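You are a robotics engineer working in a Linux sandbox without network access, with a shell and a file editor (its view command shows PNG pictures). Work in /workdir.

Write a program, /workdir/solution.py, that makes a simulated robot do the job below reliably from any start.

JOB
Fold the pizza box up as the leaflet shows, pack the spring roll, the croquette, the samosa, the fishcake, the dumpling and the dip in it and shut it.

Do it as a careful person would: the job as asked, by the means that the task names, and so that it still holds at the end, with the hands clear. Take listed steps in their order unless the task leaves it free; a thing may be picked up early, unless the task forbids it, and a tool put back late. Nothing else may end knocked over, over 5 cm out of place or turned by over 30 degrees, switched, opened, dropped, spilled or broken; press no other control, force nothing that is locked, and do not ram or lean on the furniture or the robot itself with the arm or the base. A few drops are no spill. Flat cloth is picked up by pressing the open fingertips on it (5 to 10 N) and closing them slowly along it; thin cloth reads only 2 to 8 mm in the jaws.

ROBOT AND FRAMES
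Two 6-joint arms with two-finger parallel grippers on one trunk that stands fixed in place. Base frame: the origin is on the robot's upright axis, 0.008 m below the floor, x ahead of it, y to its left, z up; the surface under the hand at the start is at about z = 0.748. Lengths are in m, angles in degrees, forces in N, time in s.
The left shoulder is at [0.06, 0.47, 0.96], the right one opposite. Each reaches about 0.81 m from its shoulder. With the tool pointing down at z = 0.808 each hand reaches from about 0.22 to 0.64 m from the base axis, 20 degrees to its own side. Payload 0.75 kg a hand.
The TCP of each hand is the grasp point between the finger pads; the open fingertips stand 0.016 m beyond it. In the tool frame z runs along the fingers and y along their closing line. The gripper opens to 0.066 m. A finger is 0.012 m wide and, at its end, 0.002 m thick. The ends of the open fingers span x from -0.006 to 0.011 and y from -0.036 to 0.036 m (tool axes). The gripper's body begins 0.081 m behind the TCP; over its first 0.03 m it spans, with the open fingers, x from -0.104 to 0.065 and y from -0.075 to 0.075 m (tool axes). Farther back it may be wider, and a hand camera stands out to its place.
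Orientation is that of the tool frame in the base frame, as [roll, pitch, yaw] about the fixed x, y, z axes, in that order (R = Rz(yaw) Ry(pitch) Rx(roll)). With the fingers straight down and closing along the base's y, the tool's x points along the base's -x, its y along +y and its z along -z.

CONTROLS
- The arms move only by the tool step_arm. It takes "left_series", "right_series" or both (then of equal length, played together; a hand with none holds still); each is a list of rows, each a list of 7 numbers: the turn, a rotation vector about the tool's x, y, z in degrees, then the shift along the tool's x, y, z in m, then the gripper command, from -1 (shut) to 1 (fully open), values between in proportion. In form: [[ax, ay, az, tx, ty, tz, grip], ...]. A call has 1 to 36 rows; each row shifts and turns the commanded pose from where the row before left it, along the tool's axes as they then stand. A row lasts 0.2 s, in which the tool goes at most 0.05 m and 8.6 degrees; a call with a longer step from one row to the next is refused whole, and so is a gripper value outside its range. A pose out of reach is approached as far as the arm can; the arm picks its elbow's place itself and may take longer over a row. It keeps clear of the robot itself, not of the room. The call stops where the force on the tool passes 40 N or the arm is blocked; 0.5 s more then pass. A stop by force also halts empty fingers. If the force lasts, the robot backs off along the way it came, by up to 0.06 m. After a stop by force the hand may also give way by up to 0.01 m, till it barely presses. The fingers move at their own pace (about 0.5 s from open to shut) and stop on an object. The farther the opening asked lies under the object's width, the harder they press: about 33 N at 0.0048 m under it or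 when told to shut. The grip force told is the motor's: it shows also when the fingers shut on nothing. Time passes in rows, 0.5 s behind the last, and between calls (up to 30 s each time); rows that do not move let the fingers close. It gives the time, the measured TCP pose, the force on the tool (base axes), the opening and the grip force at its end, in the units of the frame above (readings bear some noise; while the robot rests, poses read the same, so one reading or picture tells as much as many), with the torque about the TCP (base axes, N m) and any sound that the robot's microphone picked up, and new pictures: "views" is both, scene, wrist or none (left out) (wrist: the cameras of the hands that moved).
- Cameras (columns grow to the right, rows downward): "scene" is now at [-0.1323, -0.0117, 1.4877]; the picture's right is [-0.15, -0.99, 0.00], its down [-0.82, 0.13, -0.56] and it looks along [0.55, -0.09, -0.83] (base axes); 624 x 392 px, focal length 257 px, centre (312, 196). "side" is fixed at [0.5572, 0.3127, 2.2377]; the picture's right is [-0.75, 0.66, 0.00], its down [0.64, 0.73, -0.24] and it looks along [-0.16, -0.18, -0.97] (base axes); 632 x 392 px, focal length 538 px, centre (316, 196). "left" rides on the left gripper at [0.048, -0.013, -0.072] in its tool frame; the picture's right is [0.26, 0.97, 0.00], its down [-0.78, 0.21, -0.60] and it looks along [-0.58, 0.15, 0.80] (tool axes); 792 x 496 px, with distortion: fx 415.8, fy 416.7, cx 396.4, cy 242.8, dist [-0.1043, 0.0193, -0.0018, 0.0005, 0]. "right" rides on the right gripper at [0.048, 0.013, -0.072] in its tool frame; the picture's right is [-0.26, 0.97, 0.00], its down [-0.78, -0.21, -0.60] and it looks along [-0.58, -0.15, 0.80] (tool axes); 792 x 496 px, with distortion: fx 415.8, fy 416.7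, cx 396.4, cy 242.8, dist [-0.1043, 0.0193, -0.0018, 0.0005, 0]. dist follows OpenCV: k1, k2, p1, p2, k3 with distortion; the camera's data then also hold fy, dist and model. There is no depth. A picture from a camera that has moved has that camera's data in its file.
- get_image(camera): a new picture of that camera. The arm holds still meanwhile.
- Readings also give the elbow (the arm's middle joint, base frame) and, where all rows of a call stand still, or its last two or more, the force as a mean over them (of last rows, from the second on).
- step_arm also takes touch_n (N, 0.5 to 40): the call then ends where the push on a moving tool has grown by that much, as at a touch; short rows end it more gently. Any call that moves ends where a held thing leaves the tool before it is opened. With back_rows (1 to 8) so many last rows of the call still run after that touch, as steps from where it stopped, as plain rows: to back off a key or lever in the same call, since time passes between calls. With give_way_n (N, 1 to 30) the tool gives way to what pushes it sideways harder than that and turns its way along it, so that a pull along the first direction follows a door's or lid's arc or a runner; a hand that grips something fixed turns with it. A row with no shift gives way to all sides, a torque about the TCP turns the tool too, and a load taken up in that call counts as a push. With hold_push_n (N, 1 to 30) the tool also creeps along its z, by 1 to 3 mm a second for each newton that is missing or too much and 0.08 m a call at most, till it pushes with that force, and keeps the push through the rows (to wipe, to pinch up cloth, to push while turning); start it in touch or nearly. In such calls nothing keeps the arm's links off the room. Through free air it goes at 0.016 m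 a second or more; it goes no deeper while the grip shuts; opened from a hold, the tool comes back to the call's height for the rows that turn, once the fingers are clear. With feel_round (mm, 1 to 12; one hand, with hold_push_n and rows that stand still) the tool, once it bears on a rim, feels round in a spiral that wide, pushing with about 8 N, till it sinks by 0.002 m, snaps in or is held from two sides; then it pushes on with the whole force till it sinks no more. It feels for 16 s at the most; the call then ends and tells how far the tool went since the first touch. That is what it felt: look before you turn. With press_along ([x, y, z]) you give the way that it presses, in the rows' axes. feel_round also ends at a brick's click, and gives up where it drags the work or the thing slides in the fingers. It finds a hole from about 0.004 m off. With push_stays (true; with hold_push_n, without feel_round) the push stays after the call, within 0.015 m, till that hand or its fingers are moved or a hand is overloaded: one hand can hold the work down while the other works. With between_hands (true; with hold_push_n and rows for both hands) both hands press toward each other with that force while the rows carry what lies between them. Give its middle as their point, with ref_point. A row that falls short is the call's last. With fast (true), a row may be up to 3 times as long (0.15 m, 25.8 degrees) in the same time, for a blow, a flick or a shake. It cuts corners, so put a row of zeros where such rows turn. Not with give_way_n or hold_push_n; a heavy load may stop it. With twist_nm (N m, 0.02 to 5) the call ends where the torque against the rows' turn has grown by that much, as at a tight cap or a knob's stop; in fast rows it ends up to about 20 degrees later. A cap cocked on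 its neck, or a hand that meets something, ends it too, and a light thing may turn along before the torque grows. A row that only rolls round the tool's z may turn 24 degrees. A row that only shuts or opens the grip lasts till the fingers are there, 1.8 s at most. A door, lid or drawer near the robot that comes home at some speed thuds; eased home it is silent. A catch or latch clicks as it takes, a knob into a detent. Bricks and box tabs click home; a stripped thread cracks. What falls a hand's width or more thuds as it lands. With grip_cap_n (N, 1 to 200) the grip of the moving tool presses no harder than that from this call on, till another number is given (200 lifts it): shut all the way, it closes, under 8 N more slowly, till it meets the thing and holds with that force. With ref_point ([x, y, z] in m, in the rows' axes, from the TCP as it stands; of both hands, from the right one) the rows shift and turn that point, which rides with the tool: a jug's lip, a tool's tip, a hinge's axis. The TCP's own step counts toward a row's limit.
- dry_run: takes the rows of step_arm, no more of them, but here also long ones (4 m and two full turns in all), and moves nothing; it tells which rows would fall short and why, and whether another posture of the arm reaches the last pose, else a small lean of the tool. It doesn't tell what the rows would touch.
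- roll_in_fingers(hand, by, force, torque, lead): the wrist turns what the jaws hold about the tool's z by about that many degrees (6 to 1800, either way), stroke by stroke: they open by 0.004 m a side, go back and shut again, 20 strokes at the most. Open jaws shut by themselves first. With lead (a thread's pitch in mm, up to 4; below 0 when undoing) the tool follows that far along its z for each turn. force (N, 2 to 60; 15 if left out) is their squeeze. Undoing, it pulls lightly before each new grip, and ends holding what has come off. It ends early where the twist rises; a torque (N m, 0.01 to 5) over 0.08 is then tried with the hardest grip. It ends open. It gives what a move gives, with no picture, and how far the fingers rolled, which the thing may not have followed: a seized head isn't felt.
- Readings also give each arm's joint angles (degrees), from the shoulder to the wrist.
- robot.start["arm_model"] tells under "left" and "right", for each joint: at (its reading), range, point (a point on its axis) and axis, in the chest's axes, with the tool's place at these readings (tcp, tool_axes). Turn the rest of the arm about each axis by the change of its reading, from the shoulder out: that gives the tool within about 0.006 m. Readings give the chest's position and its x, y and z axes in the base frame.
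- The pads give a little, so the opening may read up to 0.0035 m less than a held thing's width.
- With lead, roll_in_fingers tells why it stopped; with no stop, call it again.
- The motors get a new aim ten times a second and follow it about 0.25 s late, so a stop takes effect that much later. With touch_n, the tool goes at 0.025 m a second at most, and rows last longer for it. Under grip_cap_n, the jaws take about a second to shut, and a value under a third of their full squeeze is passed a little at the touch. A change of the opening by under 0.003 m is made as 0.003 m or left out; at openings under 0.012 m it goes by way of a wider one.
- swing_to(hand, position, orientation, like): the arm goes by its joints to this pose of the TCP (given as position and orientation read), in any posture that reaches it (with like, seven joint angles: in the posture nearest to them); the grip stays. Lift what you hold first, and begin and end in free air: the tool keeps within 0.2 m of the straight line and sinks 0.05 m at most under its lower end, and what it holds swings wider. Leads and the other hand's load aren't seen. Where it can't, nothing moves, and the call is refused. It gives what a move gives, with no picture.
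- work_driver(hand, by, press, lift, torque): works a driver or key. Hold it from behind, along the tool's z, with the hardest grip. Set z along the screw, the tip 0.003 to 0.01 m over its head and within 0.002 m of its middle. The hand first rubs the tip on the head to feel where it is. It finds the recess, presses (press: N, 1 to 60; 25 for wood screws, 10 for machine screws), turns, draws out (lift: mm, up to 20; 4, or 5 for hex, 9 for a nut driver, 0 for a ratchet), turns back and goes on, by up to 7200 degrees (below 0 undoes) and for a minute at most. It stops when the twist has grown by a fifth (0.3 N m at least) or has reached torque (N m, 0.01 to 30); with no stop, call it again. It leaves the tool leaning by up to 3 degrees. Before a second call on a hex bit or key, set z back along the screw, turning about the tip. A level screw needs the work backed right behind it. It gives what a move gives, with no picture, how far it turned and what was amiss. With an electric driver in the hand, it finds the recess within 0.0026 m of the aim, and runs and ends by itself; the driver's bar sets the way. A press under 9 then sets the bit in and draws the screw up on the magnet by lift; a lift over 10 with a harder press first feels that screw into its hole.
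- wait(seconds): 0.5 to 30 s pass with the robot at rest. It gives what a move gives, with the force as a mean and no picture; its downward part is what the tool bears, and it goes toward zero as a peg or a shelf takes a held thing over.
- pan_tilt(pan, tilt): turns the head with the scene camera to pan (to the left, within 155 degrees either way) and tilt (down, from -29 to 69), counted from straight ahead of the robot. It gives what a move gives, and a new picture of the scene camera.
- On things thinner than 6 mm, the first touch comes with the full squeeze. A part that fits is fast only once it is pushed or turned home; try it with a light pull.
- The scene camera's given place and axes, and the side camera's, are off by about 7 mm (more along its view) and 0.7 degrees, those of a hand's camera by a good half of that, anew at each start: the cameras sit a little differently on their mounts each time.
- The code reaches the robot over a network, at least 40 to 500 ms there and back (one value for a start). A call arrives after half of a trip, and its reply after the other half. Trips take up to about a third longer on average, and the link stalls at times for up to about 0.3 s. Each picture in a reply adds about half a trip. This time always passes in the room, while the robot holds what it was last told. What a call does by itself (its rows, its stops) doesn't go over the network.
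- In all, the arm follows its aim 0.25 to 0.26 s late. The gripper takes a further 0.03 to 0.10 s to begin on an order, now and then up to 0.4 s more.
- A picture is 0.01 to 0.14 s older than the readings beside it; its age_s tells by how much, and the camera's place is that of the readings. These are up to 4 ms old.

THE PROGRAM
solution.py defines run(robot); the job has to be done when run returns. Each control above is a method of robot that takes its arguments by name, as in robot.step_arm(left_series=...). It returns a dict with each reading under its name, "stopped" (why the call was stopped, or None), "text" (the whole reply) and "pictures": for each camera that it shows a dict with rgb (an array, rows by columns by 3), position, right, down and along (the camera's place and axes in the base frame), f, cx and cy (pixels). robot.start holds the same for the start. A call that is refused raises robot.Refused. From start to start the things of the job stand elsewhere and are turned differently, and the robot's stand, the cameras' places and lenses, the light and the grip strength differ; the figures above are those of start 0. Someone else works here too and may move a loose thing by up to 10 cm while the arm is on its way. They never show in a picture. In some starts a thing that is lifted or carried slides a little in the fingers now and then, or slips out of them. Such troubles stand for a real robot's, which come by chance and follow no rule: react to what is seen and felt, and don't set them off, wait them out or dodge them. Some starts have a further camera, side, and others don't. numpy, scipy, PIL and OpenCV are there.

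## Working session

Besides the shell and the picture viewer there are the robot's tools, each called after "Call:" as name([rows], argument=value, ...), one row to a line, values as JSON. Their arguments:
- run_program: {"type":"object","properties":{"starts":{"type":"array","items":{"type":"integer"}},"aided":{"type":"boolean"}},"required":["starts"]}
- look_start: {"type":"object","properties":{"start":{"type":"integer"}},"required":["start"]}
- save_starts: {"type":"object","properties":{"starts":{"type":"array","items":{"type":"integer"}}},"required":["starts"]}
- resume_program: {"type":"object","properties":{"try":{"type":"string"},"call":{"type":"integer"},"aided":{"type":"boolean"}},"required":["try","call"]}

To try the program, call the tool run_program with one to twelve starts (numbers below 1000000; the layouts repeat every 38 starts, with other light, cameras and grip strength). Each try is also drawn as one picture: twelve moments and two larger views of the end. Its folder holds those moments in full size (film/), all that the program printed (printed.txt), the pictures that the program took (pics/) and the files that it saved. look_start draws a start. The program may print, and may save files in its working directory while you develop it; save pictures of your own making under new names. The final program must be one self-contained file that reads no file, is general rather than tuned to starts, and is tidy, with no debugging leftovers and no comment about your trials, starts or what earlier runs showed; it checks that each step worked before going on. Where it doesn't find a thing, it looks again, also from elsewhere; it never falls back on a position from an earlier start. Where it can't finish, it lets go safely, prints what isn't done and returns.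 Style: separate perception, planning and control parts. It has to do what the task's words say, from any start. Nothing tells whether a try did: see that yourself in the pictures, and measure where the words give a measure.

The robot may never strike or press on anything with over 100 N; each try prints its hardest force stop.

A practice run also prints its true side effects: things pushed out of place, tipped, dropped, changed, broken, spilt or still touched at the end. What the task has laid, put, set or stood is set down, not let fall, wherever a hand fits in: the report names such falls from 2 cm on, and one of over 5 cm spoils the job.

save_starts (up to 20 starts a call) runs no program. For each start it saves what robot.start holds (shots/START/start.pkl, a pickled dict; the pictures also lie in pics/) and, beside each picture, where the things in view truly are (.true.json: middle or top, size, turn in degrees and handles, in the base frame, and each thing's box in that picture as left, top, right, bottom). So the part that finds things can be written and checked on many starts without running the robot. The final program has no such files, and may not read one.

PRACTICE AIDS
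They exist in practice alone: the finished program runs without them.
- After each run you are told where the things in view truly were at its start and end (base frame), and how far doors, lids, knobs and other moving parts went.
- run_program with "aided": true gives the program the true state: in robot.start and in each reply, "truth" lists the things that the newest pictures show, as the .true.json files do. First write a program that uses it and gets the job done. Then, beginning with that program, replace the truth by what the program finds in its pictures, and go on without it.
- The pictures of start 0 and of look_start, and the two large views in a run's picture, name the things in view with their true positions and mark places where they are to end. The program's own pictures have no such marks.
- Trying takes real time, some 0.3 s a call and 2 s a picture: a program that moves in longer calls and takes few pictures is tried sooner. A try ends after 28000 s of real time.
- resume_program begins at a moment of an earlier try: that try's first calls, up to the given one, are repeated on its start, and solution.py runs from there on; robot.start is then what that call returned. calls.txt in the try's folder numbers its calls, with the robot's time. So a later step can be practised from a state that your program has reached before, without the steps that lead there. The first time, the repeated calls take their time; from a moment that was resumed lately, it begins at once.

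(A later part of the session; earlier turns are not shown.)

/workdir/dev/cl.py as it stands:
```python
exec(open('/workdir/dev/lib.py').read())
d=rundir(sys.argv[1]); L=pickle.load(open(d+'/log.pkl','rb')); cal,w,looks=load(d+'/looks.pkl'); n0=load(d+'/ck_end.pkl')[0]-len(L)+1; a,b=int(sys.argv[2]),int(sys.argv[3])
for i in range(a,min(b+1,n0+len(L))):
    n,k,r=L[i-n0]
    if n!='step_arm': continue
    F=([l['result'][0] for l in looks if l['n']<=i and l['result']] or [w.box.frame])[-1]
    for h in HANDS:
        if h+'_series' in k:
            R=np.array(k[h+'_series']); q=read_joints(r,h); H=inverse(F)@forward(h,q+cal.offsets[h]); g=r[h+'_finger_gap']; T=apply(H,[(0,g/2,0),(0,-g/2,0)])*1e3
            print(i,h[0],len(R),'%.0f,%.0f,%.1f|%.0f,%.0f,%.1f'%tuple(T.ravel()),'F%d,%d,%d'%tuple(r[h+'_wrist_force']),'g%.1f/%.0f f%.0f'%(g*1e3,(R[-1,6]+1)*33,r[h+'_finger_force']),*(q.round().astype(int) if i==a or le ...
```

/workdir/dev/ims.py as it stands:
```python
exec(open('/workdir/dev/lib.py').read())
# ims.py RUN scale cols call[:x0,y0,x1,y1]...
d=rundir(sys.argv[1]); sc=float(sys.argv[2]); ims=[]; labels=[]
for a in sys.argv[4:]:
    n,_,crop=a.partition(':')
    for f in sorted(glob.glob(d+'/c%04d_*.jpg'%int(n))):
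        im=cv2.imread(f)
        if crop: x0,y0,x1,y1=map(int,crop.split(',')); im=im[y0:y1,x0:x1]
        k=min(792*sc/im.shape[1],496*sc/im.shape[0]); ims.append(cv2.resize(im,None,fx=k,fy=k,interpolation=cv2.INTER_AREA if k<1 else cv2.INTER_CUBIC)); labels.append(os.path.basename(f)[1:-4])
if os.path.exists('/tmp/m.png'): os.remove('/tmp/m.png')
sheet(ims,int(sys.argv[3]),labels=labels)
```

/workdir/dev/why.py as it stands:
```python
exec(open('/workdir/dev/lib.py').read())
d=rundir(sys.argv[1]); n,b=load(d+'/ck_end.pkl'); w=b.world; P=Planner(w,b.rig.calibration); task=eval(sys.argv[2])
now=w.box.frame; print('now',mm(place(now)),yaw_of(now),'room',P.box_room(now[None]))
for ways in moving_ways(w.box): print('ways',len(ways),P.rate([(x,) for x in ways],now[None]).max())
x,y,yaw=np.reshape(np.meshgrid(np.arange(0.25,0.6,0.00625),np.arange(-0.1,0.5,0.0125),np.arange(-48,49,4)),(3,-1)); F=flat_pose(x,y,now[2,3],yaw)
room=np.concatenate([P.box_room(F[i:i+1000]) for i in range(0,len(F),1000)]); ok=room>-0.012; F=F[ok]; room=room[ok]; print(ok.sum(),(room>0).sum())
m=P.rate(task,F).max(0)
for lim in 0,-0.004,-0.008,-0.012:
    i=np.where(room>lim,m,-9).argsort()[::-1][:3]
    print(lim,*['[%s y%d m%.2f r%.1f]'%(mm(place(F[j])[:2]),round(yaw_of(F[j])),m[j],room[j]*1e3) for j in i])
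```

View /tmp/m.png

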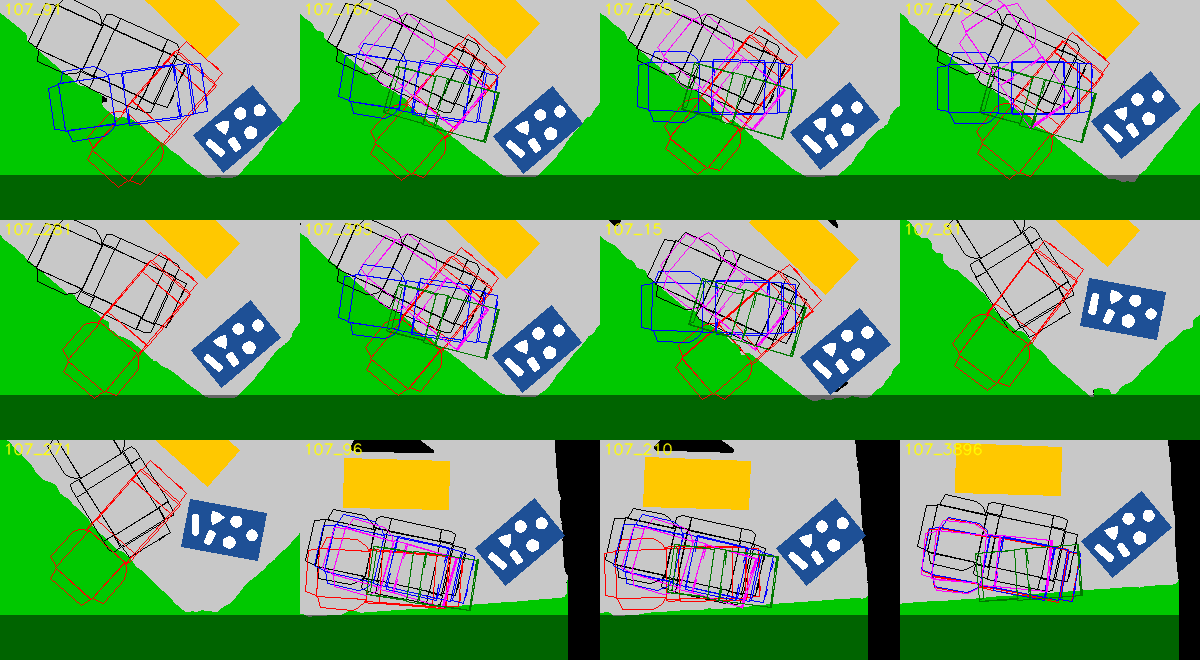

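```bash
cd /workdir && cat src/g_fold.py; cat src/d_zfood.py src/i_food.py
```

```text
# ===========================================================================
# Control: folding the tray
# ===========================================================================

def attempts(is_done, complaint, count=3):
    """Counts off attempts till the work is done."""
    for attempt in range(count):
        if is_done():
            return
        yield attempt
    if not is_done():
        raise Setback(complaint)


def bends(bench, name, wanted):
    """Counts off attempts till a crease keeps the wanted angle; after repeated ones a little less will do."""
    for allowance in 0, 0, 3:
        if bench.box.angles[name] > wanted - allowance:
            return
        yield allowance
    if bench.box.angles[name] < wanted - 10:
        raise Setback(f"the {name} does not stay folded")


def pry_once(bench, way):
    """One fingertip pins the card by the crease; the other presses on the panel's edge and lifts it as the hand leans."""
    arm, name = bench.arms[way.side], way.pose.args[0]
    angle, crease = bench.box.angles[name], Box(bench.box.frame).crease(name, 0)
    span = PANELS[name].width * np.cos(np.radians(angle)) + CARD / 2 * np.sin(np.radians(angle))
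    inside = min(0.062 - span, 0.015 if angle < 20 else FULL_GAP)
    pose, pin = partial(way.pose, bench.box), arm.finger_toward(-crease[:3, 0])
    most_lean = bench.planner.most_lean(way, inside)
    squeeze, push = (7, -12 * Z) if name in EARS else (14, -17 * Z - 3 * crease[:3, 0])
    push *= max(0.85 ** arm.stops, 0.6)  # an arm that has run into its force limit presses less

    def lean_to(lean, width, **options):
        """As the panel rises the card slips under the pin, so the hand goes out to meet the crease."""
        slip = np.interp(lean, (12, 32), (0, 0.012 * (name in SIDES)))
        arm.move(*[pose(inside - slip, arm.fingertip(pin)[2] - crease[2, 3], lean, width)] * 3, degrees=2.5, finger=pin, **options)

    bench.doubt = {name: (max(angle - 15, 0), angle + 50)}
    lean = -5.5 if angle < 12 else -1
    arm.move(pose(inside, 0.05, lean, FULL_GAP), pose(inside, 0.0135, lean, FULL_GAP), gap=FULL_GAP)
    arm.settle()
    if angle < 12:  # the outer fingertip has to lie as low as it can, so it feels for the table first
        arm.move(pose(inside, 0.005, lean, FULL_GAP), metres=0.005)
        arm.stay(push=-6 * Z, finger=-pin)
        table, lean = arm.fingertip(-pin)[2], 0
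        arm.move(*[pose(inside, table + CARD - crease[2, 3], lean, FULL_GAP)] * 3, degrees=3, push=push, finger=pin)
        for wanted in 0.0012, -0.0003:
            lean -= np.degrees((arm.fingertip(-pin)[2] - table - wanted) / FULL_GAP)
            lean_to(lean, FULL_GAP)
    else:
        arm.move(pose(inside, CARD / 2, lean, FULL_GAP), metres=0.005)
        arm.press(push, pin)
    lean_to(lean, FULL_GAP - 0.005, gap=FULL_GAP - 0.016, squeeze=squeeze)
    st=lambda:'[%d g%.1f f%.0f F%d]'%(lean,arm.gap*1e3,bench.rig.reply[arm.side+'_finger_force'],bench.rig.reply[arm.side+'_wrist_force'][2]) #DBG
    s=st() #DBG
    for lean in np.linspace(lean, most_lean, 6)[1:]:
        lean_to(lean, arm.gap - 0.001, gap=max(arm.gap - 0.01, inside + 0.014), squeeze=squeeze,
                push=push * np.interp(lean, (13, 30), (1, 0.65)))
        s+=st() #DBG
    bench.rig.wait(10)
    dbg(s); snap(arm.side) #DBG
    lean_to(lean, arm.gap, push=-5 * Z)
    lean_to(lean, FULL_GAP, gap=FULL_GAP)
    arm.move(*[shift(z=0.004) @ arm.aim] * 2, push=0)
    arm.move(pose(inside, 0.06, 0, FULL_GAP), bench.box.frame @ way.keys[0])
    bench.look(arm)


def pry_up(bench, side):
    """Lifts a side off the table; each time its crease keeps a little more of the bend."""
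    for _ in attempts(lambda: side in standing_sides(bench.box), f"the {side} would not come up", 10):
        ear = max(carried_by([side]) - {side}, key=bench.box.angles.get)
        if bench.box.angles[side] > 7:
            task = pry_task(side)
        else:
            task = ear_root_task(ear) if bench.box.angles[ear] > 12 else ear_lift_task(side)
        pry_once(bench, bench.get_ready(task)[0])


def overfold(arm, pose, start, top, seconds):
    """Card springs back, so a crease is held well beyond square for a while."""
    arm.move(*pose(np.linspace(start, top, int((top - start) / 6) + 2)), degrees=8)
    if arm.gap < EMPTY_GAP:
        raise Setback("the card slipped out of the jaws")
    arm.rig.wait(seconds)
    snap(arm.side,'scene',OTHER[arm.side]) #DBG
    arm.move(*pose(np.linspace(top, 93, 10)), degrees=8)
    arm.let_go(0.03)
    arm.back_off(0.045)


def fold_sides(bench):
    for name in bench.planner.sides_in_order():
        for _ in bends(bench, name, 80.5):
            pry_up(bench, name)
            way, = bench.get_ready(side_fold_task(name))
            arm = bench.arms[way.side]
            bench.doubt = {name: (20, 110)}
            bench.grip_side(way, SIDE_GRIP)
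            overfold(arm, partial(way.pose, bench.box, radius=SIDE_GRIP), 90, OVERFOLD[name], 20)
            bench.expect(dict.fromkeys(carried_by([name]), 0) | {name: 85})
            bench.look(arm)


def twist(bench, way, name, box, seconds):
    """Grips an upright panel from above and turns it about its crease, which then lies as in the given box."""
    arm, angle = bench.arms[way.side], bench.box.angles[name]
    aside = shift(*place(way.pose(bench.box, angle)) - place(way.pose(box, angle)))
    arm.move(*aside @ way.pose(box, angle, back=[0.04, 0]), gap=way.gap)
    arm.settle()
    arm.grip_card()
    overfold(arm, partial(way.pose, box), angle, OVERFOLD[name], seconds)
    bench.expect({name: 90})
    bench.look(arm)


def fold_ears(bench):
    for name in EARS:
        side = PANELS[name].parent
        for _ in bends(bench, name, 84 if "back" in name else 75):
            way, _ = bench.get_ready(ear_task(name, *rounded_angles(bench.box, [name])))
            bench.doubt = {side: (74, 96), name: (0, 130)}
            twist(bench, way, name, bench.box.folded({side: 90}), 20)


def roll_front_over(bench, wedge):
    """Shut fingers lift the front; opened, one curls it over the ears while the other stands the wall up."""
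    arm, pose = bench.arms[wedge.side], partial(wedge.pose, bench.box)
    bench.slip_under(arm, pose([-0.222, -0.205], 0.005, [32, 38]), 0.4, -3.2)
    snap('right') #DBG
    arm.move(*pose([-0.192, -0.175, -0.15], [0.022, 0.043, 0.063], 40), metres=0.008)
    snap('right') #DBG
    arm.move(pose(-0.15, 0.063, 43, -0.026), gap=0.052, metres=0.012)
    arm.move(*pose([-0.119, -0.092, -0.071, -0.069], [0.075, 0.076, 0.069, 0.049], 43, -0.026), metres=0.006)
    snap('right') #DBG
    curl = inverse(bench.box.frame) @ arm.aim
    bench.expect({"front wall": 90, "wall top": 68, "inner wall": 12})
    bench.release_hold()
    bench.glance(bench.arms[OTHER[wedge.side]])
    if not is_near(bench.box.frame @ curl, arm.aim, 0.008):
        arm.move(bench.box.frame @ curl, metres=0.004)
        bench.glance(bench.arms[OTHER[wedge.side]])


def pinch_front(bench, pinch):
    """The hand pinches the inner wall ever lower against the front wall, and so also feels where that stands."""
    arm, helper, box = bench.arms[pinch.side], bench.arms[OTHER[pinch.side]], bench.box

    def astride(gap, z, lean=0):
        return pinch.pose(box, -HALF_LENGTH - 0.002, z, lean, gap / 2)

    def sink_to(pose, **options):
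        arm.move(*[pose] * 3, metres=0.008, finger=0, **options)
        snap('left') #DBG
        if arm.is_held_up(0.009):
            raise Setback("the fingers do not get down beside the front wall")

    bench.travel(arm, box.frame @ pinch.keys[0], pinch.gap)
    arm.settle()
    arm.move(pinch.pose(box, WALL_TOP_EDGE, 0.052, 0), metres=0.008)
    sink_to(pinch.pose(box, WALL_TOP_EDGE, 0.036, 0), push=-6 * Z)
    for gap, z in (0.04, 0.034), (0.035, 0.025), (0.031, 0.014), (0.029, 0.007), (0.022, 0.007):
        sink_to(astride(gap, z), gap=gap, squeeze=FULL_SQUEEZE if z < 0.01 else 15, push=-5 * Z * (z > 0.02))
    helper.back_off(0.09)
    for _ in attempts(lambda: arm.gap < 0.0093, "the inner wall does not come up to the front wall", 6):
        # Rocking lets the inner wall rise as its tabs scrape over the floor.
        arm.move(astride(0.016, 0.009, 6), *[astride(0.011, 0.009)] * 4, degrees=1.5, gap=0)
        snap('left') #DBG
    thickness = arm.gap
    if thickness < 2 * CARD:
        raise Setback("the inner wall slipped out of the jaws")
    # Stroke by stroke the fingers work the inner wall down, so that the tabs sink into their slots.
    for _ in range(5):
        if not bench.rig.clicks:
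            arm.stay(gap=thickness + 0.003, push=0)
            arm.move(*[astride(0.011, 0.01, 4)] * 2)
            arm.stay(4, gap=0)
            arm.move(astride(0.011, 0.01, -4), degrees=1.5, push=-12 * Z)
            arm.stay(6, gap=thickness - 0.0005)
            snap('left') #DBG
    bench.expect(dict.fromkeys(FRONT, 90))
    bench.rest(helper)
    _, face, _ = apply(inverse(box.frame), arm.fingertip(arm.finger_toward(-box.frame[:3, 1])))[0]
    bench.world.update_box(bench.box.placed(box.frame @ shift(y=face + HALF_LENGTH + 0.001)))
    arm.let_go(FULL_GAP)
    arm.move(pinch.pose(bench.box, -0.085, 0.1, 0), metres=0.012)
    snap('left') #DBG


def press_tabs_in(bench, way):
    arm, pose = bench.arms[way.side], partial(way.pose, bench.box, lean=0)
    bench.travel(arm, bench.box.frame @ way.keys[0], 0)
    for aside, newtons in (0, 20), (0.003, 24), (-0.003, 24):
        arm.move(pose(WALL_TOP_EDGE + aside, 0.061))
        arm.settle()
        arm.move(pose(WALL_TOP_EDGE + aside, 0.054), metres=0.004)
        arm.press(-12 * Z)
        arm.stay(5, push=-newtons * Z)
        snap('left') #DBG
        arm.stay(4, push=0)
        arm.move(pose(WALL_TOP_EDGE + aside, 0.085))
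        if bench.rig.clicks:
            return


def fold_front(bench):
    """The front is locked once its tabs have been heard to click."""
    for _ in attempts(lambda: bench.rig.clicks, "the tabs of the front wall do not click in"):
        wedge, _, pinch, press = bench.get_ready(front_task())
        bench.doubt = dict.fromkeys(FRONT, (0, 90))
        roll_front_over(bench, wedge)
        pinch_front(bench, pinch)
        if not bench.rig.clicks:
            bench.look(bench.arms[pinch.side])
        if bench.box.angles["front wall"] > 75:
            bench.doubt = dict.fromkeys(FRONT, (0, 90))
            press_tabs_in(bench, press)
        if not bench.rig.clicks:
            bench.stand_back(bench.arms[pinch.side])
    bench.expect(dict.fromkeys(SIDES + EARS[:2] + FRONT, 90))
    bench.doubt = {}


# ===========================================================================
# Planning: taking the foods to the box
# ===========================================================================

CARRY_HEIGHT = 0.07  # of a food's underside over the table
FOOD_HOVER = shift(0.022, 0, -0.075)  # from a grip to where the hand's camera sees the whole food
Stage = namedtuple("Stage", "merit name side grip goal")  # the hand's pose in the food's frame, and the food's next frame


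def width_of(name):
    return np.ptp(FOODS[name].outline[:, 1])


def grips_on(name):
    """Hand poses in a food's frame, and the merit of each: the more upright the better."""
    step, height = FOODS[name].grip_step, np.clip(FOODS[name].height / 2, 0.01, 0.012)
    turns = product(range(0, 360, step), (0, -15, 15, -25, 25, -33, 33), (0, -15, 15, -28, 28) if step == 180 else [0])
    yaw, pitch, roll = np.transpose([angles for angles in turns if np.hypot(*angles[1:]) < 34])
    poses = flat_pose(0, 0, height, yaw) @ turn(Y, pitch) @ turn(X, roll) @ DOWN @ shift(z=0.0065 - abs(roll) / 20000)
    return poses, 1 - (pitch / 55) ** 2 - (roll / 40) ** 2


class FoodPlanner:
    """Finds the hand, the grip and the place for one food's next move."""

    def __init__(self, planner, name):
        self.planner, self.world, self.name = planner, planner.world, name
        self.grips, self.grip_merits = grips_on(name)
        self.others = [FOOD_SOLIDS[other].at(frame) for other, frame in self.world.foods.items() if other != name]
        self.things = [(LEAFLET.at(self.world.leaflet), 0.015)]
        self.things += [(solid, -0.005) for solid in self.others + self.world.box.solids[1:]]

    def ease(self, side, poses):
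        poses = np.stack([poses, poses @ FOOD_HOVER, shift(z=CARRY_HEIGHT) @ poses])
        ease = np.zeros(poses.shape[1:-2])
        able = joint_margin(joints_for(side, poses)).min(0) > 0
        if able.any():
            ease[able] = self.planner.ease(side, poses[:, able], width_of(self.name) + 0.008, self.things).min(0)
        return np.where(ease > 0.2, np.minimum(ease, 0.7), 0)

    def carry_path(self, start, stage, margin=0):
        """Hand poses on the level way from over the start to over the goal, turning as the wrist allows; else None."""
        shortest = yaw_of(inverse(start) @ stage.goal)
        for turned in shortest, shortest - 360 * np.sign(shortest):
            count = int(max(np.linalg.norm(place(stage.goal) - place(start)) / 0.02, abs(turned) / 6)) + 2
            x, y, _ = np.linspace(place(start), place(stage.goal), count).T
            yaws = yaw_of(start) + np.linspace(0, turned, count)
            poses = flat_pose(x, y, self.world.table_height + CARRY_HEIGHT, yaws) @ stage.grip
            q = joints_for(stage.side, poses) - self.planner.calibration.offsets[stage.side]
            if abs(turned) < 200 and joint_margin(q).min() > margin and abs(np.diff(q, axis=0)).max() < 40:
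                return poses
        return None

    def free(self, frames):
        """Those of the frames at which the food touches no other."""
        rim = apply(frames, np.vstack([rim_of(FOODS[self.name].outline, 0.004)[0], np.zeros(3)]))
        return frames[np.min([solid.distance(rim).min(-1) for solid in self.others + ROBOT_BODY], axis=0) > 0.003]

    def best_stage(self, start, goals):
        stages = []
        for side in HANDS:
            merits = self.ease(side, start @ self.grips) * self.grip_merits
            grips = self.grips[merits > 0]
            merits = self.ease(side, goals[:, None] @ grips) * merits[merits > 0]
            merits *= 1 - abs(yaw_of(inverse(start) @ goals))[:, None] / 900
            stages += [Stage(merits[i, j], self.name, side, grips[j], goals[i]) for i, j in np.argwhere(merits > 0)]
        stages.sort(key=lambda stage: -stage.merit)
        return next((stage for stage in stages if self.carry_path(start, stage) is not None), None)

    def slots(self):
        """The food's frames at its place in the box or, if that is taken, at the nearest free one."""
        slot = np.array(FOODS[self.name].slot)
        yaws = (90, 270) if FOODS[self.name].period == 180 else range(0, 360, 30)
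        for spot in [slot, *sorted(product(np.linspace(-0.05, 0.05, 11), repeat=2), key=lambda s: np.linalg.norm(s - slot))]:
            frames = self.free(self.world.box.frame @ flat_pose(*spot, CARD / 2, yaws))
            if len(frames):
                return frames
        raise Setback(f"there is no room for the {self.name} in the box")

    def is_home(self):
        return np.linalg.norm(place(self.world.foods[self.name]) - place(self.slots()[0])) < 0.02

    def halfway_places(self):
        """Places on the board or in the box where one hand can leave the food for the other, the likeliest first."""
        spots = [self.world.board @ shift(x, y, BOARD_HEIGHT)
                 for x, y in product(np.linspace(-0.06, 0.06, 5), np.linspace(-0.12, 0.12, 9))]
        spots += [self.world.box.frame @ shift(x, y, CARD / 2) for x, y in product((-0.04, 0), (-0.04, -0.01))]
        spots.sort(key=lambda spot: max(np.linalg.norm(place(spot) - SHOULDER[side]) for side in HANDS))
        places = [self.free(spot @ turn(Z, range(0, 360, 30))) for spot in spots]
        return [frames for frames in places if len(frames)][:12]

    def next_stage(self):
        """The move to the food's slot or, if no hand can make that, to a place from which one can; else None."""
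        start, slots = self.world.foods[self.name], self.slots()
        stage = self.best_stage(start, slots)
        for frames in [] if stage else self.halfway_places():
            onward = [self.best_stage(frame, slots) is not None for frame in frames]
            stage = self.best_stage(start, frames[onward])
            if stage:
                break
        return stage


def stage_toward(planner, name):
    """The next move of that food or, if it is hemmed in, of a neighbour."""
    foods = planner.world.foods
    spans = {other: np.linalg.norm(place(frame) - place(foods[name])) for other, frame in foods.items()}
    for other in sorted(spans, key=spans.get):
        food_planner = FoodPlanner(planner, other)
        if spans[other] < 0.08 and not food_planner.is_home() and (stage := food_planner.next_stage()):
            return stage
    raise Setback(f"no hand can take the {name} to the box")


# ===========================================================================
# Control: packing
# ===========================================================================

FOOD_SQUEEZE = 4  # N; soft food keeps a dent from 7 N on
LIGHT_TOUCH = 7  # N; a fingertip that bears harder on the board sticks there under so soft a squeeze


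def bring_box_near(bench):
    raise_back_wall(bench)
    bench.release_hold()
    tasks = [closing_task(*rounded_angles(bench.box, LID)), *[reach_task(food.slot) for food in reversed(FOODS.values())]]
    bench.move_box(tasks)


def sight_food(bench, arm, name):
    """Finds a food precisely from close above; tells whether it lies where it was thought to, else forgets its place."""
    world = bench.world
    expected, period = world.foods.pop(name), FOODS[name].period
    found = find_foods(bench.rig.views([arm.side]), [name], place(expected), 0, expected[2, 3], world.solids()).get(name)
    if found is None or np.linalg.norm(place(found) - place(expected)) > 0.02:
        return False
    turned = (yaw_of(found) - yaw_of(expected) + period / 2) % period - period / 2
    world.foods[name] = flat_pose(*place(found), yaw_of(expected) + turned)
    return abs(turned) < 12


def seek_food(bench, name):
    """Looks over the board, the box and the table round them, from more and more places, till the food is found."""
    world, arm = bench.world, bench.arms["right"]
    bench.rest(bench.arms["left"])
    ends = apply(world.board, [(0, -0.08, 0), (0, 0.08, 0)])
    middle = (place(world.board) + place(bench.box.frame)) / 2
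    search = partial(find_foods, middle=middle, reach=0.33, height=world.table_height + BOARD_HEIGHT / 2)
    stances, views = [arm.joints], bench.rig.views(HANDS)
    for targets in [middle], ends, [place(bench.box.frame), middle], [*ends, place(bench.box.frame)]:
        for target in targets:
            for q in most_varied(bench.viewpoints(arm, [target], 0.3, (-35, -15, 5)), stances, 1):
                stances.append(q)
                bench.travel(arm, forward(arm.side, q), FULL_GAP)
                views += bench.rig.views([arm.side])
        found = search(views, [name], solids=world.solids())
        if found:
            break
    found = found or search(views, FOODS, solids=bench.box.solids)
    world.foods |= {food: world.on_surface(frame) for food, frame in found.items()}
    if name not in found:
        raise Setback(f"the {name} was not found")


def pick(arm, name, pose):
    """Takes a food softly; tells whether it sits well in the jaws."""
    arm.move(pose @ shift(z=-0.04), gap=width_of(name) + 0.018)
    arm.settle()
    arm.move(pose, metres=0.008)
    dbg('pick lag',mm(place(arm.hand)-place(pose))) #DBG
    if not arm.is_held_up(0.007):
        arm.settle(0.002, LIGHT_TOUCH)
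        arm.ease_off(LIGHT_TOUCH)
        arm.stay(4, gap=0, squeeze=FOOD_SQUEEZE)
        arm.shut(FOOD_SQUEEZE)
        fsnap(arm,name) #DBG
        if -0.005 < arm.gap - FOODS[name].gap < 0.008:
            return True
    arm.let_go(width_of(name) + 0.018)
    arm.back_off(0.07)
    return False


def set_down(arm, pose):
    arm.move(shift(z=0.012) @ pose, metres=0.012)
    arm.settle(0.003)
    arm.move(shift(z=0.001) @ pose, metres=0.004)
    dbg('place lag',mm(place(arm.hand)-place(arm.aim)),'g%.1f'%(arm.gap*1e3)) #DBG
    arm.carrying = False
    arm.stay(4, gap=arm.gap + 0.012)
    arm.back_off(0.055, metres=0.012)
    arm.move(pose @ FOOD_HOVER, gap=FULL_GAP)


def carry(world, arm, stage, path):
    """Takes the held food to the stage's goal; if it slips out or the arm is held up, its place is left unknown."""
    start = world.foods.pop(stage.name)
    arm.carrying = True
    try:
        arm.move(path[0], metres=0.012)
        arm.take_bearings()
        arm.move(*path[1:], path[-1], shift(z=0.024) @ stage.goal @ stage.grip, degrees=6)
        set_down(arm, stage.goal @ stage.grip)
        world.foods[stage.name] = stage.goal
    except Setback:
        arm.carrying = False
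        arm.move(*[shift(z=path[0, 2, 3] - arm.aim[2, 3]) @ arm.aim] * 5)
        if abs(arm.gap - FOODS[stage.name].gap) < 0.008:
            arm.move(path[0])
            set_down(arm, start @ stage.grip)


def move_food(bench, stage):
    world, name, arm = bench.world, stage.name, bench.arms[stage.side]
    dbg('stage',name,stage.side,'tilt',round(np.degrees(np.arccos(-stage.grip[2,2]))),'merit %.2f'%stage.merit,mm(place(world.foods[name])),'->',mm(place(stage.goal))) #DBG
    bench.rest(bench.arms[OTHER[stage.side]])
    bench.travel(arm, world.foods[name] @ stage.grip @ FOOD_HOVER, FULL_GAP)
    if not sight_food(bench, arm, name):
        return
    path = FoodPlanner(bench.planner, name).carry_path(world.foods[name], stage, margin=-1)
    if path is not None and pick(arm, name, world.foods[name] @ stage.grip):
        carry(world, arm, stage, path)
        if name in world.foods:
            sight_food(bench, arm, name)
        bench.look(arm)


def pack(bench, name):
    def is_packed():
        return name in bench.world.foods and FoodPlanner(bench.planner, name).is_home()

    for _ in attempts(is_packed, f"the {name} did not get into the box", 8):
        if name in bench.world.foods:
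            move_food(bench, stage_toward(bench.planner, name))
        else:
            seek_food(bench, name)
```

```bash
cd /workdir; awk '/^\[(8[2-9][0-9]|90[0-9])\]/' runs/107_start96/out.txt | cut -c1-220 | head -50; python dev/cl.py 107_96 826 850 q
```

```text
[823] foods 2 spr78:?
[827] look 57 box 313 206 y-7.9
[827] CK 9 t=1629 real=2274
[827] stage croquette left tilt 28 merit 0.23 411 -73 754 -> 368 219 747
[831] foods 3 cro78:?
[833] pick lag 0 -4 9
[835] stage croquette left tilt 28 merit 0.23 404 -82 754 -> 368 219 747
[838] foods 4 cro80:?
[842] pick lag 1 -3 9
[844] stage croquette left tilt 28 merit 0.23 405 -83 754 -> 368 219 747
[847] foods 5 cro80:?
[850] pick lag 1 -4 9
[852] stage croquette left tilt 28 merit 0.23 405 -82 754 -> 368 219 747
[855] foods 6 cro80:?
[860] pick lag -2 -2 9
[862] stage croquette left tilt 28 merit 0.23 404 -82 754 -> 368 219 747
[865] foods 7 cro80:?
[871] pick lag 1 -3 9
[873] stage croquette left tilt 28 merit 0.23 405 -83 754 -> 368 219 747
[876] foods 8 cro79:?
[879] pick lag 2 -2 8
[881] stage croquette left tilt 28 merit 0.23 405 -82 754 -> 368 219 747
[884] foods 9 cro80:?
[888] pick lag 1 -2 9
[890] stage croquette left tilt 28 merit 0.23 406 -82 754 -> 368 219 747
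[893] foods 10 cro82:?
[899] pick lag 1 -1 9
[901] EXC [('pack', 2655), ('attempts', 2251)] Setback('the croquette did not get into the box')
828 l 33 140,-210,120.0|83,-189,94.4 F-4,6,0 g65.9/66 f0 -55 35 79 -2 39 62 
829 l 5 144,-246,98.5|104,-204,67.3 F0,-1,1 g65.9/66 f0 -56 40 75 -2 34 86 
832 l 3 133,-277,61.9|103,-247,39.2 F-4,6,1 g48.4/47 f0 -59 48 67 1 35 80 
833 l 5 146,-295,36.6|117,-264,13.4 F-7,11,8 g48.6/47 f0 -59 55 58 1 36 81 
834 l 3 146,-295,36.5|117,-264,13.4 F-7,11,9 g48.4/47 f1 -59 55 58 1 36 81 
835 l 4 125,-268,92.0|95,-237,69.0 F5,-7,-1 g48.4/47 f0 -59 43 71 1 35 80 
836 l 1 147,-253,99.0|107,-211,67.9 F4,-7,-1 g65.9/66 f0 -56 41 72 -1 35 84 
839 l 3 132,-278,60.5|102,-247,38.1 F-3,7,0 g48.2/47 f0 -59 48 67 1 35 81 
840 l 1 132,-280,62.0|102,-249,39.3 F-2,4,0 g48.2/47 f0 -59 48 66 0 35 81 
841 l 1 134,-278,62.5|104,-247,39.8 F0,0,-2 g48.2/47 f0 -59 48 66 1 35 81 
842 l 6 149,-293,36.3|119,-263,13.1 F-6,10,6 g48.3/47 f0 -58 55 58 1 35 81 
843 l 3 149,-293,36.0|119,-263,13.0 F-8,10,8 g48.2/47 f0 -58 55 58 1 35 81 
844 l 4 127,-267,94.4|97,-237,71.4 F5,-8,-2 g48.2/47 f0 -59 43 71 1 36 80 
845 l 1 147,-254,100.6|106,-212,69.5 F5,-7,-2 g65.9/66 f0 -56 41 72 -1 35 84 
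848 l 3 129,-278,60.9|99,-247,38.3 F-4,6,1 g48.2/47 f0 -59 48 68 1 34 81 
849 l 1 133,-276,62.2|103,-246,39.6 F-4,7,0 g48.2/47 f0 -59 48 67 1 34 81 
850 l 6 148,-293,36.4|119,-263,13.3 F-7,12,9 g48.3/47 f0 -59 55 58 1 35 81 
```

```bash
cd /workdir && rm -f /tmp/m.png; python dev/ims.py 107_96 0.8 2 831 838; cat dev/picks.py; for r in 100 101 102 103 104 107; do grep -h -A3 "stage " runs/${r}_start*/out.txt; done | awk '/stage/{s=$3" "$4" tilt "$6} /pick lag/{print s, $4,$5,$6}' | awk '{t=$(NF-3); z=$NF; b=(t<5?0:(t<18?15:(t<27?25:(t<30?28:33)))); n[b]++; m[b]+=z; if(z>=5)h[b]++} END{for(b in n) print b,n[b],m[b]/n[b],h[b]+0}'
```

```text
exec(open('/workdir/dev/lib.py').read())
import re
for g in sys.argv[1:]:
  for d in sorted(glob.glob('/workdir/runs/'+g+'_*')):
    try: L=pickle.load(open(d+'/log.pkl','rb')); n0=load(d+'/ck_end.pkl')[0]-len(L)+1
    except Exception: continue
    out=[]; st=None
    for line in open(d+'/out.txt'):
        m=re.match(r'\[(\d+)\] stage (\w+).* (\w+) tilt (\d+)',line)
        if m: st=m
        m=re.match(r'\[(\d+)\] pick lag (\S+) (\S+) (\S+)',line)
        if m:
            i=int(m[1]); side=st[3]; F=[L[j-n0][2][side+'_wrist_force'][2] for j in range(i,min(i+6,n0+len(L))) if L[j-n0][0]=='step_arm']
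            out.append('%s%s:%s/%d/%d'%(st[2][:2],st[4],m[4],F[0],max(F)))
    print(d[-3:],*out)
0 86 -0.139535 0
15 123 0.422764 1
25 76 1.11842 0
28 90 7.84444 78
33 117 1.64957 4
```

View /tmp/m.png

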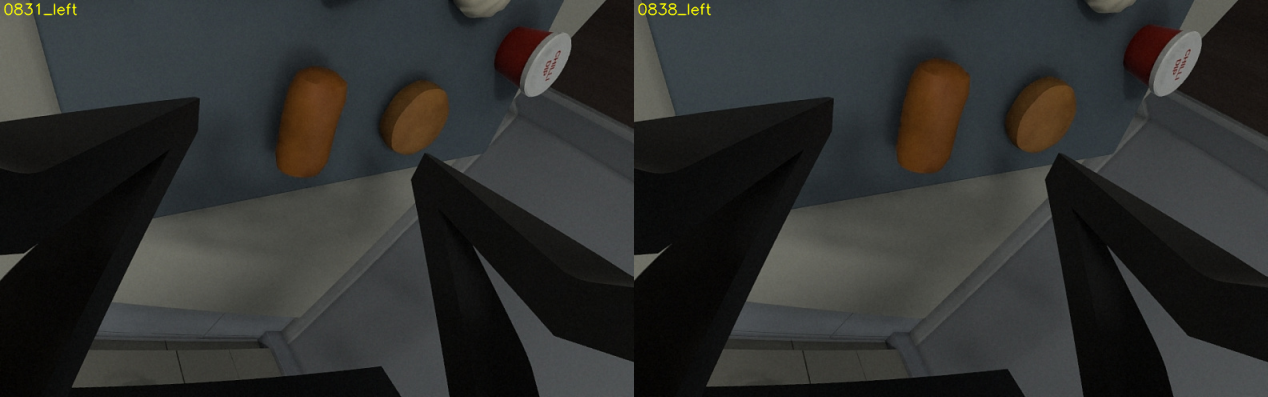

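```bash
cd /workdir && export OMP_NUM_THREADS=1; sed -i 's/np.arange(-48,49,4)/np.arange(-64,49,4)/' dev/why.py; (python dev/why.py 107_91 'front_task()' > /tmp/a.txt &) ; python dev/why.py 107_271 'ear_task(EARS[0])'; sleep 3; cat /tmp/a.txt; grep -E "MOVE|SLIDE|shove|board|CK|EXC" runs/107_start271/out.txt | cut -c1-150 | head -40;  grep -E "MOVE|SLIDE|shove|board |CK|EXC" runs/107_start91/out.txt | cut -c1-150 | head -24
```

```text
now 529 231 747 -62.671215694742415 room [0.003]
ways 72 1.0
1298 377
0 [512 237 y-56 m1.00 r0.4] [500 225 y-60 m1.00 r3.5] [487 225 y-56 m1.00 r1.6]
-0.004 [531 262 y-56 m1.00 r-1.3] [525 237 y-60 m1.00 r0.7] [512 237 y-60 m1.00 r-1.4]
-0.008 [506 212 y-64 m1.00 r-4.4] [481 212 y-64 m1.00 r-5.3] [481 212 y-60 m1.00 r-1.6]
-0.012 [519 262 y-56 m1.00 r-11.2] [506 237 y-56 m1.00 r1.8] [506 237 y-52 m1.00 r-6.2]
[26] share board 0.96 0.62
[63] CK 0 t=125 real=219
[68] shove right 364 -83 749 -> 408 -92 749 lag -10 8 0 goal 506 -110 746 170
[77] board 500 -104 746 170 0.64 3 astray 23
[82] shove right 387 -83 749 -> 431 -91 749 lag -10 10 2 goal 530 -109 746 170
[91] board 520 -104 746 170 0.64 3 astray 43
[91] CK 1 t=199 real=347
[326] EXC [('fold_sides', 2337), ('pry_up', 2313), ('attempts', 2251)] Setback('the near side would not come up')
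[454] MOVE l[ns,0,0,-1] to 575 250 48
[500] MOVE l[ns,0,0,-1] to 562 250 48
[668] CK 2 t=1182 real=1473
[668] MOVE l[ns,0,0,-1] to 513 225 -64
[777] MOVE None to 530 231 -63
[777] MOVE None to 530 231 -63
[777] MOVE None to 530 231 -63
[777] MOVE None to 530 231 -63
[777] MOVE None to 530 231 -63
[777] MOVE None to 530 231 -63
[777] EXC [('fold_ears', 2363), ('get_ready', 2160)] Setback('the box could not be brought to a place where the hands can work on it')
[792] MOVE None to 529 230 -63
[792] MOVE None to 529 230 -63
[792] MOVE None to 529 230 -63
[792] MOVE None to 529 230 -63
[792] MOVE None to 529 230 -63
[792] MOVE None to 529 230 -63
[792] EXC [('fold_ears', 2363), ('get_ready', 2160)] Setback('the box could not be brought to a place where the hands can work on it')
[800] MOVE None to 530 231 -63
[800] MOVE None to 530 231 -63
[800] MOVE None to 530 231 -63
[800] MOVE None to 530 231 -63
[800] MOVE None to 530 231 -63
[800] MOVE None to 530 231 -63
[800] EXC [('fold_ears', 2363), ('get_ready', 2160)] Setback('the box could not be brought to a place where the hands can work on it')
[808] MOVE None to 529 230 -63
[808] MOVE None to 529 230 -63
[808] MOVE None to 529 230 -63
[808] MOVE None to 529 230 -63
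[808] MOVE None to 529 230 -63
[808] MOVE None to 529 230 -63
[808] EXC [('fold_ears', 2363), ('get_ready', 2160)] Setback('the box could not be brought to a place where the hands can work on it')
[26] share board 0.95 0.68
[63] CK 0 t=128 real=237
[70] shove right 507 -38 735 -> 434 -98 735 lag 8 1 7 goal 358 -162 732 40
[80] board 364 -160 732 40 0.39 3 astray 74
[80] CK 1 t=193 real=404
[80] MOVE l[[-0.04,0.07,0],0,0] to 587 200 -24
[129] MOVE None to 604 227 -22
[155] MOVE l[[-0.04,0.07,0],0,0] to 594 212 -23
[201] MOVE l[[-0.04,0.07,0],0,0] to 594 212 -23
[244] MOVE l[[-0.04,0.07,0],0,0] to 550 150 -24
[289] MOVE l[[-0.04,0.07,0],0,0] to 587 212 -19
[332] MOVE l[ns,0,0,1] to 513 212 -64
[369] MOVE l[ns,0,0,-1] to 488 137 48
[534] CK 2 t=954 real=1303
[534] MOVE l[ns,0,0,-1] to 575 187 -40
[587] MOVE l[ns,0,0,1] to 525 225 -56
[662] MOVE l[ns,0,0,1] to 500 187 8
[710] CK 3 t=1314 real=1760
[713] MOVE None to 502 187 8
[713] MOVE None to 502 187 8
[713] MOVE None to 502 187 8
[713] MOVE None to 502 187 8
[713] MOVE None to 502 187 8
[713] MOVE None to 502 187 8
```

```bash
cd /workdir && for s in 167 205 243 395 281 81 96 210; do echo == $s; grep -E "shove |\] board " runs/107_start$s/out.txt | cut -c1-150; done; python dev/cl.py 107_395 618 630 q
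```

```text
== 167
[68] shove right 508 -37 740 -> 435 -98 740 lag 3 1 6 goal 358 -162 737 40
[78] board 360 -160 737 40 0.54 3 astray 77
[1215] shove right 272 -234 740 -> 341 -176 740 lag -3 -3 0 goal 418 -112 737 40
[1225] board 420 -108 737 43 0.73 3 astray 3
== 205
[66] shove right 508 -38 748 -> 435 -99 748 lag 8 0 9 goal 358 -162 745 40
[76] board 396 -132 745 40 0.48 3 astray 31
[81] shove right 484 -59 748 -> 450 -87 748 lag 6 0 4 goal 373 -151 745 40
[91] board 376 -148 745 40 0.50 3 astray 57
[1124] shove right 265 -195 748 -> 304 -179 748 lag -8 -2 1 goal 400 -138 745 40
[1133] board 396 -140 745 40 0.69 3 astray 37
== 243
[70] shove right 486 -11 735 -> 460 -50 735 lag 4 5 7 goal 403 -137 732 40
[80] board 408 -128 732 40 0.56 3 astray 21
[88] shove left 296 6 735 -> 325 -28 735 lag -2 2 4 goal 427 -151 732 40
[98] board 420 -152 732 40 0.56 3 astray 41
[1134] shove right 572 -253 735 -> 542 -233 735 lag 9 -12 5 goal 403 -140 732 40
[1145] board 420 -148 732 40 0.73 3 astray 37
== 395
[68] shove right 508 -38 745 -> 435 -99 745 lag 5 6 6 goal 358 -162 742 40
[78] board 364 -156 742 40 0.47 3 astray 71
[1420] shove right 275 -229 745 -> 341 -175 745 lag -5 -2 1 goal 418 -111 742 40
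[1429] board 420 -112 742 40 0.73 3 astray 1
== 281
[69] shove right 486 -11 743 -> 460 -50 743 lag 1 8 7 goal 403 -137 740 40
[79] board 404 -132 740 40 0.61 3 astray 27
[84] shove right 492 -58 743 -> 458 -87 743 lag 6 1 5 goal 381 -151 740 40
[94] board 384 -152 740 40 0.60 3 astray 55
== 81
[66] shove right 364 -83 733 -> 408 -92 733 lag -10 8 0 goal 507 -109 730 170
[75] board 500 -104 730 170 0.60 3 astray 23
[79] shove right 387 -83 733 -> 431 -91 733 lag -10 9 0 goal 530 -109 730 170
[89] board 524 -100 730 170 0.62 3 astray 47
== 96
[70] shove left 334 66 747 -> 363 32 747 lag -3 1 1 goal 466 -90 744 40
[81] board 472 -88 744 40 0.40 3 astray 32
== 210
[67] shove left 335 66 749 -> 364 32 749 lag -4 3 -1 goal 467 -91 746 40
[78] board 472 -92 746 40 0.48 3 astray 34
618 r 19 -69,-65,62.2|-69,-103,26.0 F-6,-11,9 g51.9/52 f0 64 60 52 -21 26 119 
619 l 2 -107,47,29.6|-105,47,29.6 F3,1,-4 g1.8/0 f33 -25 31 100 -1 48 -77 
620 l 3 -125,40,30.1|-85,40,29.8 F2,0,-1 g39.9/40 f0 -26 31 100 -1 48 -77 
621 l 5 -123,40,112.9|-83,40,113.0 F0,0,-3 g39.9/40 f0 -26 22 97 -1 60 -77 
625 l 19 71,-70,100.6|71,-132,100.6 F0,-1,0 g61.8/62 f0 -43 67 15 -1 94 -5 
626 l 1 70,-71,114.4|70,-132,114.6 F0,0,-2 g61.8/62 f0 -42 67 13 -1 96 -5 
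627 l 1 70,-70,123.7|69,-132,124.0 F-1,0,0 g61.8/62 f0 -42 65 15 -1 96 -5 
628 l 1 69,-68,124.5|70,-130,124.8 F0,-1,0 g61.8/62 f0 -42 66 13 -1 97 -5 
629 l 1 69,-68,121.1|69,-130,121.3 F1,0,-1 g61.8/62 f0 -42 67 12 -1 98 -5 
630 l 3 71,-66,113.9|72,-132,114.2 F-2,3,1 g65.7/66 f0 -42 66 15 -1 95 -5 
```

```bash
cd /workdir && export OMP_NUM_THREADS=1; cat /tmp/a.txt; grep "look" runs/107_start271/out.txt | awk '/^\[7[5-7]/' | cut -c1-160; (python dev/why.py 107_271 'ear_task(EARS[3])' > /tmp/b.txt &); python dev/why.py 107_271 'ear_task(EARS[2])';  python dev/why.py 107_271 'front_task()'; cat /tmp/b.txt; cat dev/mc.py
```

```text
now 502 188 734 8.045509055815064 room [0.008]
ways 72 1.0
4121 1602
0 [494 187 y-40 m0.40 r1.9] [500 187 y-40 m0.31 r6.7] [494 200 y-40 m0.30 r1.0]
-0.004 [494 187 y-40 m0.40 r1.9] [500 187 y-40 m0.31 r6.7] [494 200 y-40 m0.30 r1.0]
-0.008 [494 187 y-40 m0.40 r1.9] [500 187 y-40 m0.31 r6.7] [494 200 y-40 m0.30 r1.0]
-0.012 [494 187 y-40 m0.40 r1.9] [494 212 y-64 m0.36 r-10.1] [500 187 y-40 m0.31 r6.7]
[754] look 45 box 530 232 y-62.5 fs=83 ffe=93
[759] look 46 box 531 231 y-62.6
[774] look 47 box 530 231 y-62.8 ns=79 nbe=94
now 529 231 747 -62.671215694742415 room [0.003]
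ways 72 1.0
1298 377
0 [537 250 y-60 m1.00 r2.8] [537 237 y-64 m1.00 r0.7] [531 237 y-64 m1.00 r6.9]
-0.004 [512 212 y-64 m1.00 r-3.3] [519 237 y-64 m1.00 r-0.6] [494 212 y-64 m1.00 r-3.7]
-0.008 [437 187 y-48 m1.00 r-7.6] [419 175 y-44 m1.00 r-7.9] [437 175 y-56 m1.00 r-7.6]
-0.012 [331 -13 y-12 m1.00 r-10.8] [475 212 y-64 m1.00 r-9.8] [494 212 y-56 m1.00 r-8.7]
now 529 231 747 -62.671215694742415 room [0.003]
ways 72 1.0
1298 377
0 [487 225 y-56 m0.53 r1.6] [319 12 y-8 m0.12 r1.7] [325 25 y-12 m0.12 r0.3]
-0.004 [487 225 y-56 m0.53 r1.6] [481 212 y-60 m0.50 r-1.6] [487 237 y-48 m0.33 r-2.0]
-0.008 [475 212 y-56 m0.81 r-5.4] [481 225 y-52 m0.69 r-4.0] [475 225 y-52 m0.63 r-7.8]
-0.012 [475 212 y-56 m0.81 r-5.4] [481 225 y-52 m0.69 r-4.0] [475 225 y-56 m0.69 r-10.4]
now 529 231 747 -62.671215694742415 room [0.003]
ways 72 1.0
1298 377
0 [325 12 y-12 m0.98 r1.9] [325 25 y-12 m0.97 r0.3] [319 12 y-8 m0.90 r1.7]
-0.004 [306 -25 y-4 m0.98 r-3.6] [325 12 y-12 m0.98 r1.9] [319 0 y-12 m0.98 r-3.2]
-0.008 [300 0 y0 m1.00 r-5.1] [300 -13 y0 m1.00 r-7.4] [306 -25 y-4 m0.98 r-3.6]
-0.012 [306 12 y0 m1.00 r-9.0] [350 75 y-20 m1.00 r-11.5] [306 12 y-8 m1.00 r-10.0]
exec(open('/workdir/dev/lib.py').read())
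from multiprocessing import Pool
DR=pickle.load(open('/workdir/dev/drift.pkl','rb'))
def one(arg):
    d,seed=arg; h=(None,0.729,0.750,0.738)[seed%4]; rng=np.random.default_rng(seed+1000*int(d.split('start')[1])); n,b=load(d+'/ck_0.pkl'); w=b.world; P=Planner(w,b.rig.calibration); t0=time.time(); s=int(d.split('start')[1])
    if h:
        T=shift(z=h-w.table_height); w.box=w.box.placed(T@w.box.frame); w.board=T@w.board; w.leaflet=T@w.leaflet; w.foods={k:T@v for k,v in w.foods.items()}
    out=['%s L%d #%d: '%(d.split('/')[-1].replace('start',''),s%38,seed)]
    def drift(k):
        v=DR.get(k)
        if v:
            x,y,a=v[rng.integers(len(v))]; F=w.box.frame@flat_pose(x,y,0,a); w.update_box(w.box.placed(F))
    def move(tasks):
        way,path=P.find_move(tasks)
        if way is None: out.append('<none>'); return False
        w.update_box(w.box.placed(path[-1]@flat_pose(*rng.normal(0,0.003,2),0,rng.normal(0,0.8)))); out.append(' %s%s,%d] '%('SLIDE[' if way in slide_ways() else '[',mm(place(path[-1])[:2]/10).replace(' ',','),round(yaw_of(path[-1])))); return True
    def ready(t,n):
        least=EASILY
        for i in range(6):
            o=P.choose(t,None,least)
            if o: m=P.rate(t,w.box.frame[None]).max(); out.append(n+(str(int(m*10)) if m<0.2 else '')); return o
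            if not move([t,*folds_left(w.box)]) and least==BARELY: break
            least=BARELY
        raise Setback(n)
    try:
        w.board_home=w.board; sh=shove_aside(P)
        if sh: out.append('SHOVE(%s %s %ds) '%(sh.side[0],mm(place(sh.goal)-place(w.board)),time.time()-t0)); w.update_board(sh.goal)
        for name in P.sides_in_order():
            c=name[0]; o=ready(ear_lift_task(name),c); ear=o[0].pose.args[0]; drift((short(ear),'pry')); w.box=w.box.folded({ear:21})
            for a in [2]*rng.choice([0,0,1,1,2,3])+[13]: ready(ear_root_task(ear),'r'); drift((c+'sroot','pry')); w.box=w.box.folded({name:a})
            for a in [[30,60],[30,60],[20,35,60],[18,25,45,60]][rng.integers(4)]: ready(pry_task(name),'p'); drift((c+'s','pry')); w.box=w.box.folded({name:a})
            for a in [[83],[83],[83],[65,83]][rng.integers(4)]: ready(side_fold_task(name),'o'); drift(('ns','fold')); w.box=w.box.folded({name:a,ear:0})
        for e in EARS: ready(ear_task(e),'e'); drift((short(e),'fold')); w.box=w.box.folded({e:90})
        ready(front_task(),'R'); w.box=w.box.folded(dict.fromkeys(FRONT+SIDES,90)); drift(('nsroot','pry'))
        ready(back_wall_task(),'L'); w.box=w.box.folded({'back wall':35,'lid':5})
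        for n in WINGS: ready(wing_task(n,35,5),'w'); w.box=w.box.folded({n:90})
        ready(flap_task(35,5),'f'); w.box=w.box.folded({'back wall':30,'lid':10,'lid flap':75})
        move([closing_task(30,10,75)]+[reach_task(f.slot) for f in reversed(FOODS.values())]); out.append('{')
        for name in FOODS:
            for k in range(3):
                st=stage_toward(P,name); w.foods[name]=st.goal; out.append(st.side[0])
                if FoodPlanner(P,name).is_home(): break
                out.append('>')
        out.append('}'); ready(closing_task(30,10,75),'C'); w.box=w.box.folded(dict.fromkeys(LID,90))
        for _ in attempts(lambda: w.astray(w.board)<IN_PLACE,'board',5):
            if sh:=shove_back(P): out.append(' BACK(%s %s)'%(sh.side[0],mm(place(sh.goal)-place(w.board)))); w.update_board(sh.goal)
            else: way,path=clearing_move(P); out.append(' CLEAR(%s %s)'%(wayname(way),mm(place(path[-1])[:2]))); w.update_box(w.box.placed(path[-1]))
    except Setback as e: out.append(' FAIL %s'%e); dump('/tmp/mc_%d_%d.pkl'%(s,seed),(w,b.rig.calibration))
    return ''.join(out)+' %ds'%(time.time()-t0)
if __name__=='__main__':
    ds={int(d.split('start')[1].split('/')[0]):os.path.dirname(d) for d in sorted(glob.glob('/workdir/runs/*/ck_0.pkl')) if d.split('/')[3]>'085'}
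    U={}
    for s,d in ds.items():
        F=load(d+'/ck_0.pkl')[1].box.frame; k=next((k for k in U if k[0]==s%38 and np.hypot(k[1]-F[0,3],k[2]-F[1,3])<0.02),(s%38,F[0,3],F[1,3])); U[k]=s
    S=[int(a) for a in sys.argv[2:]] or [s for s in U.values() if s not in (81,91,96,129,271,395)]
    a,b=map(int,sys.argv[1].split(':'))
    for r in Pool(2).imap(one,[(ds[s],k) for k in range(a,b) for s in sorted(S,key=lambda s:s%38)]): print(r,flush=True)
```

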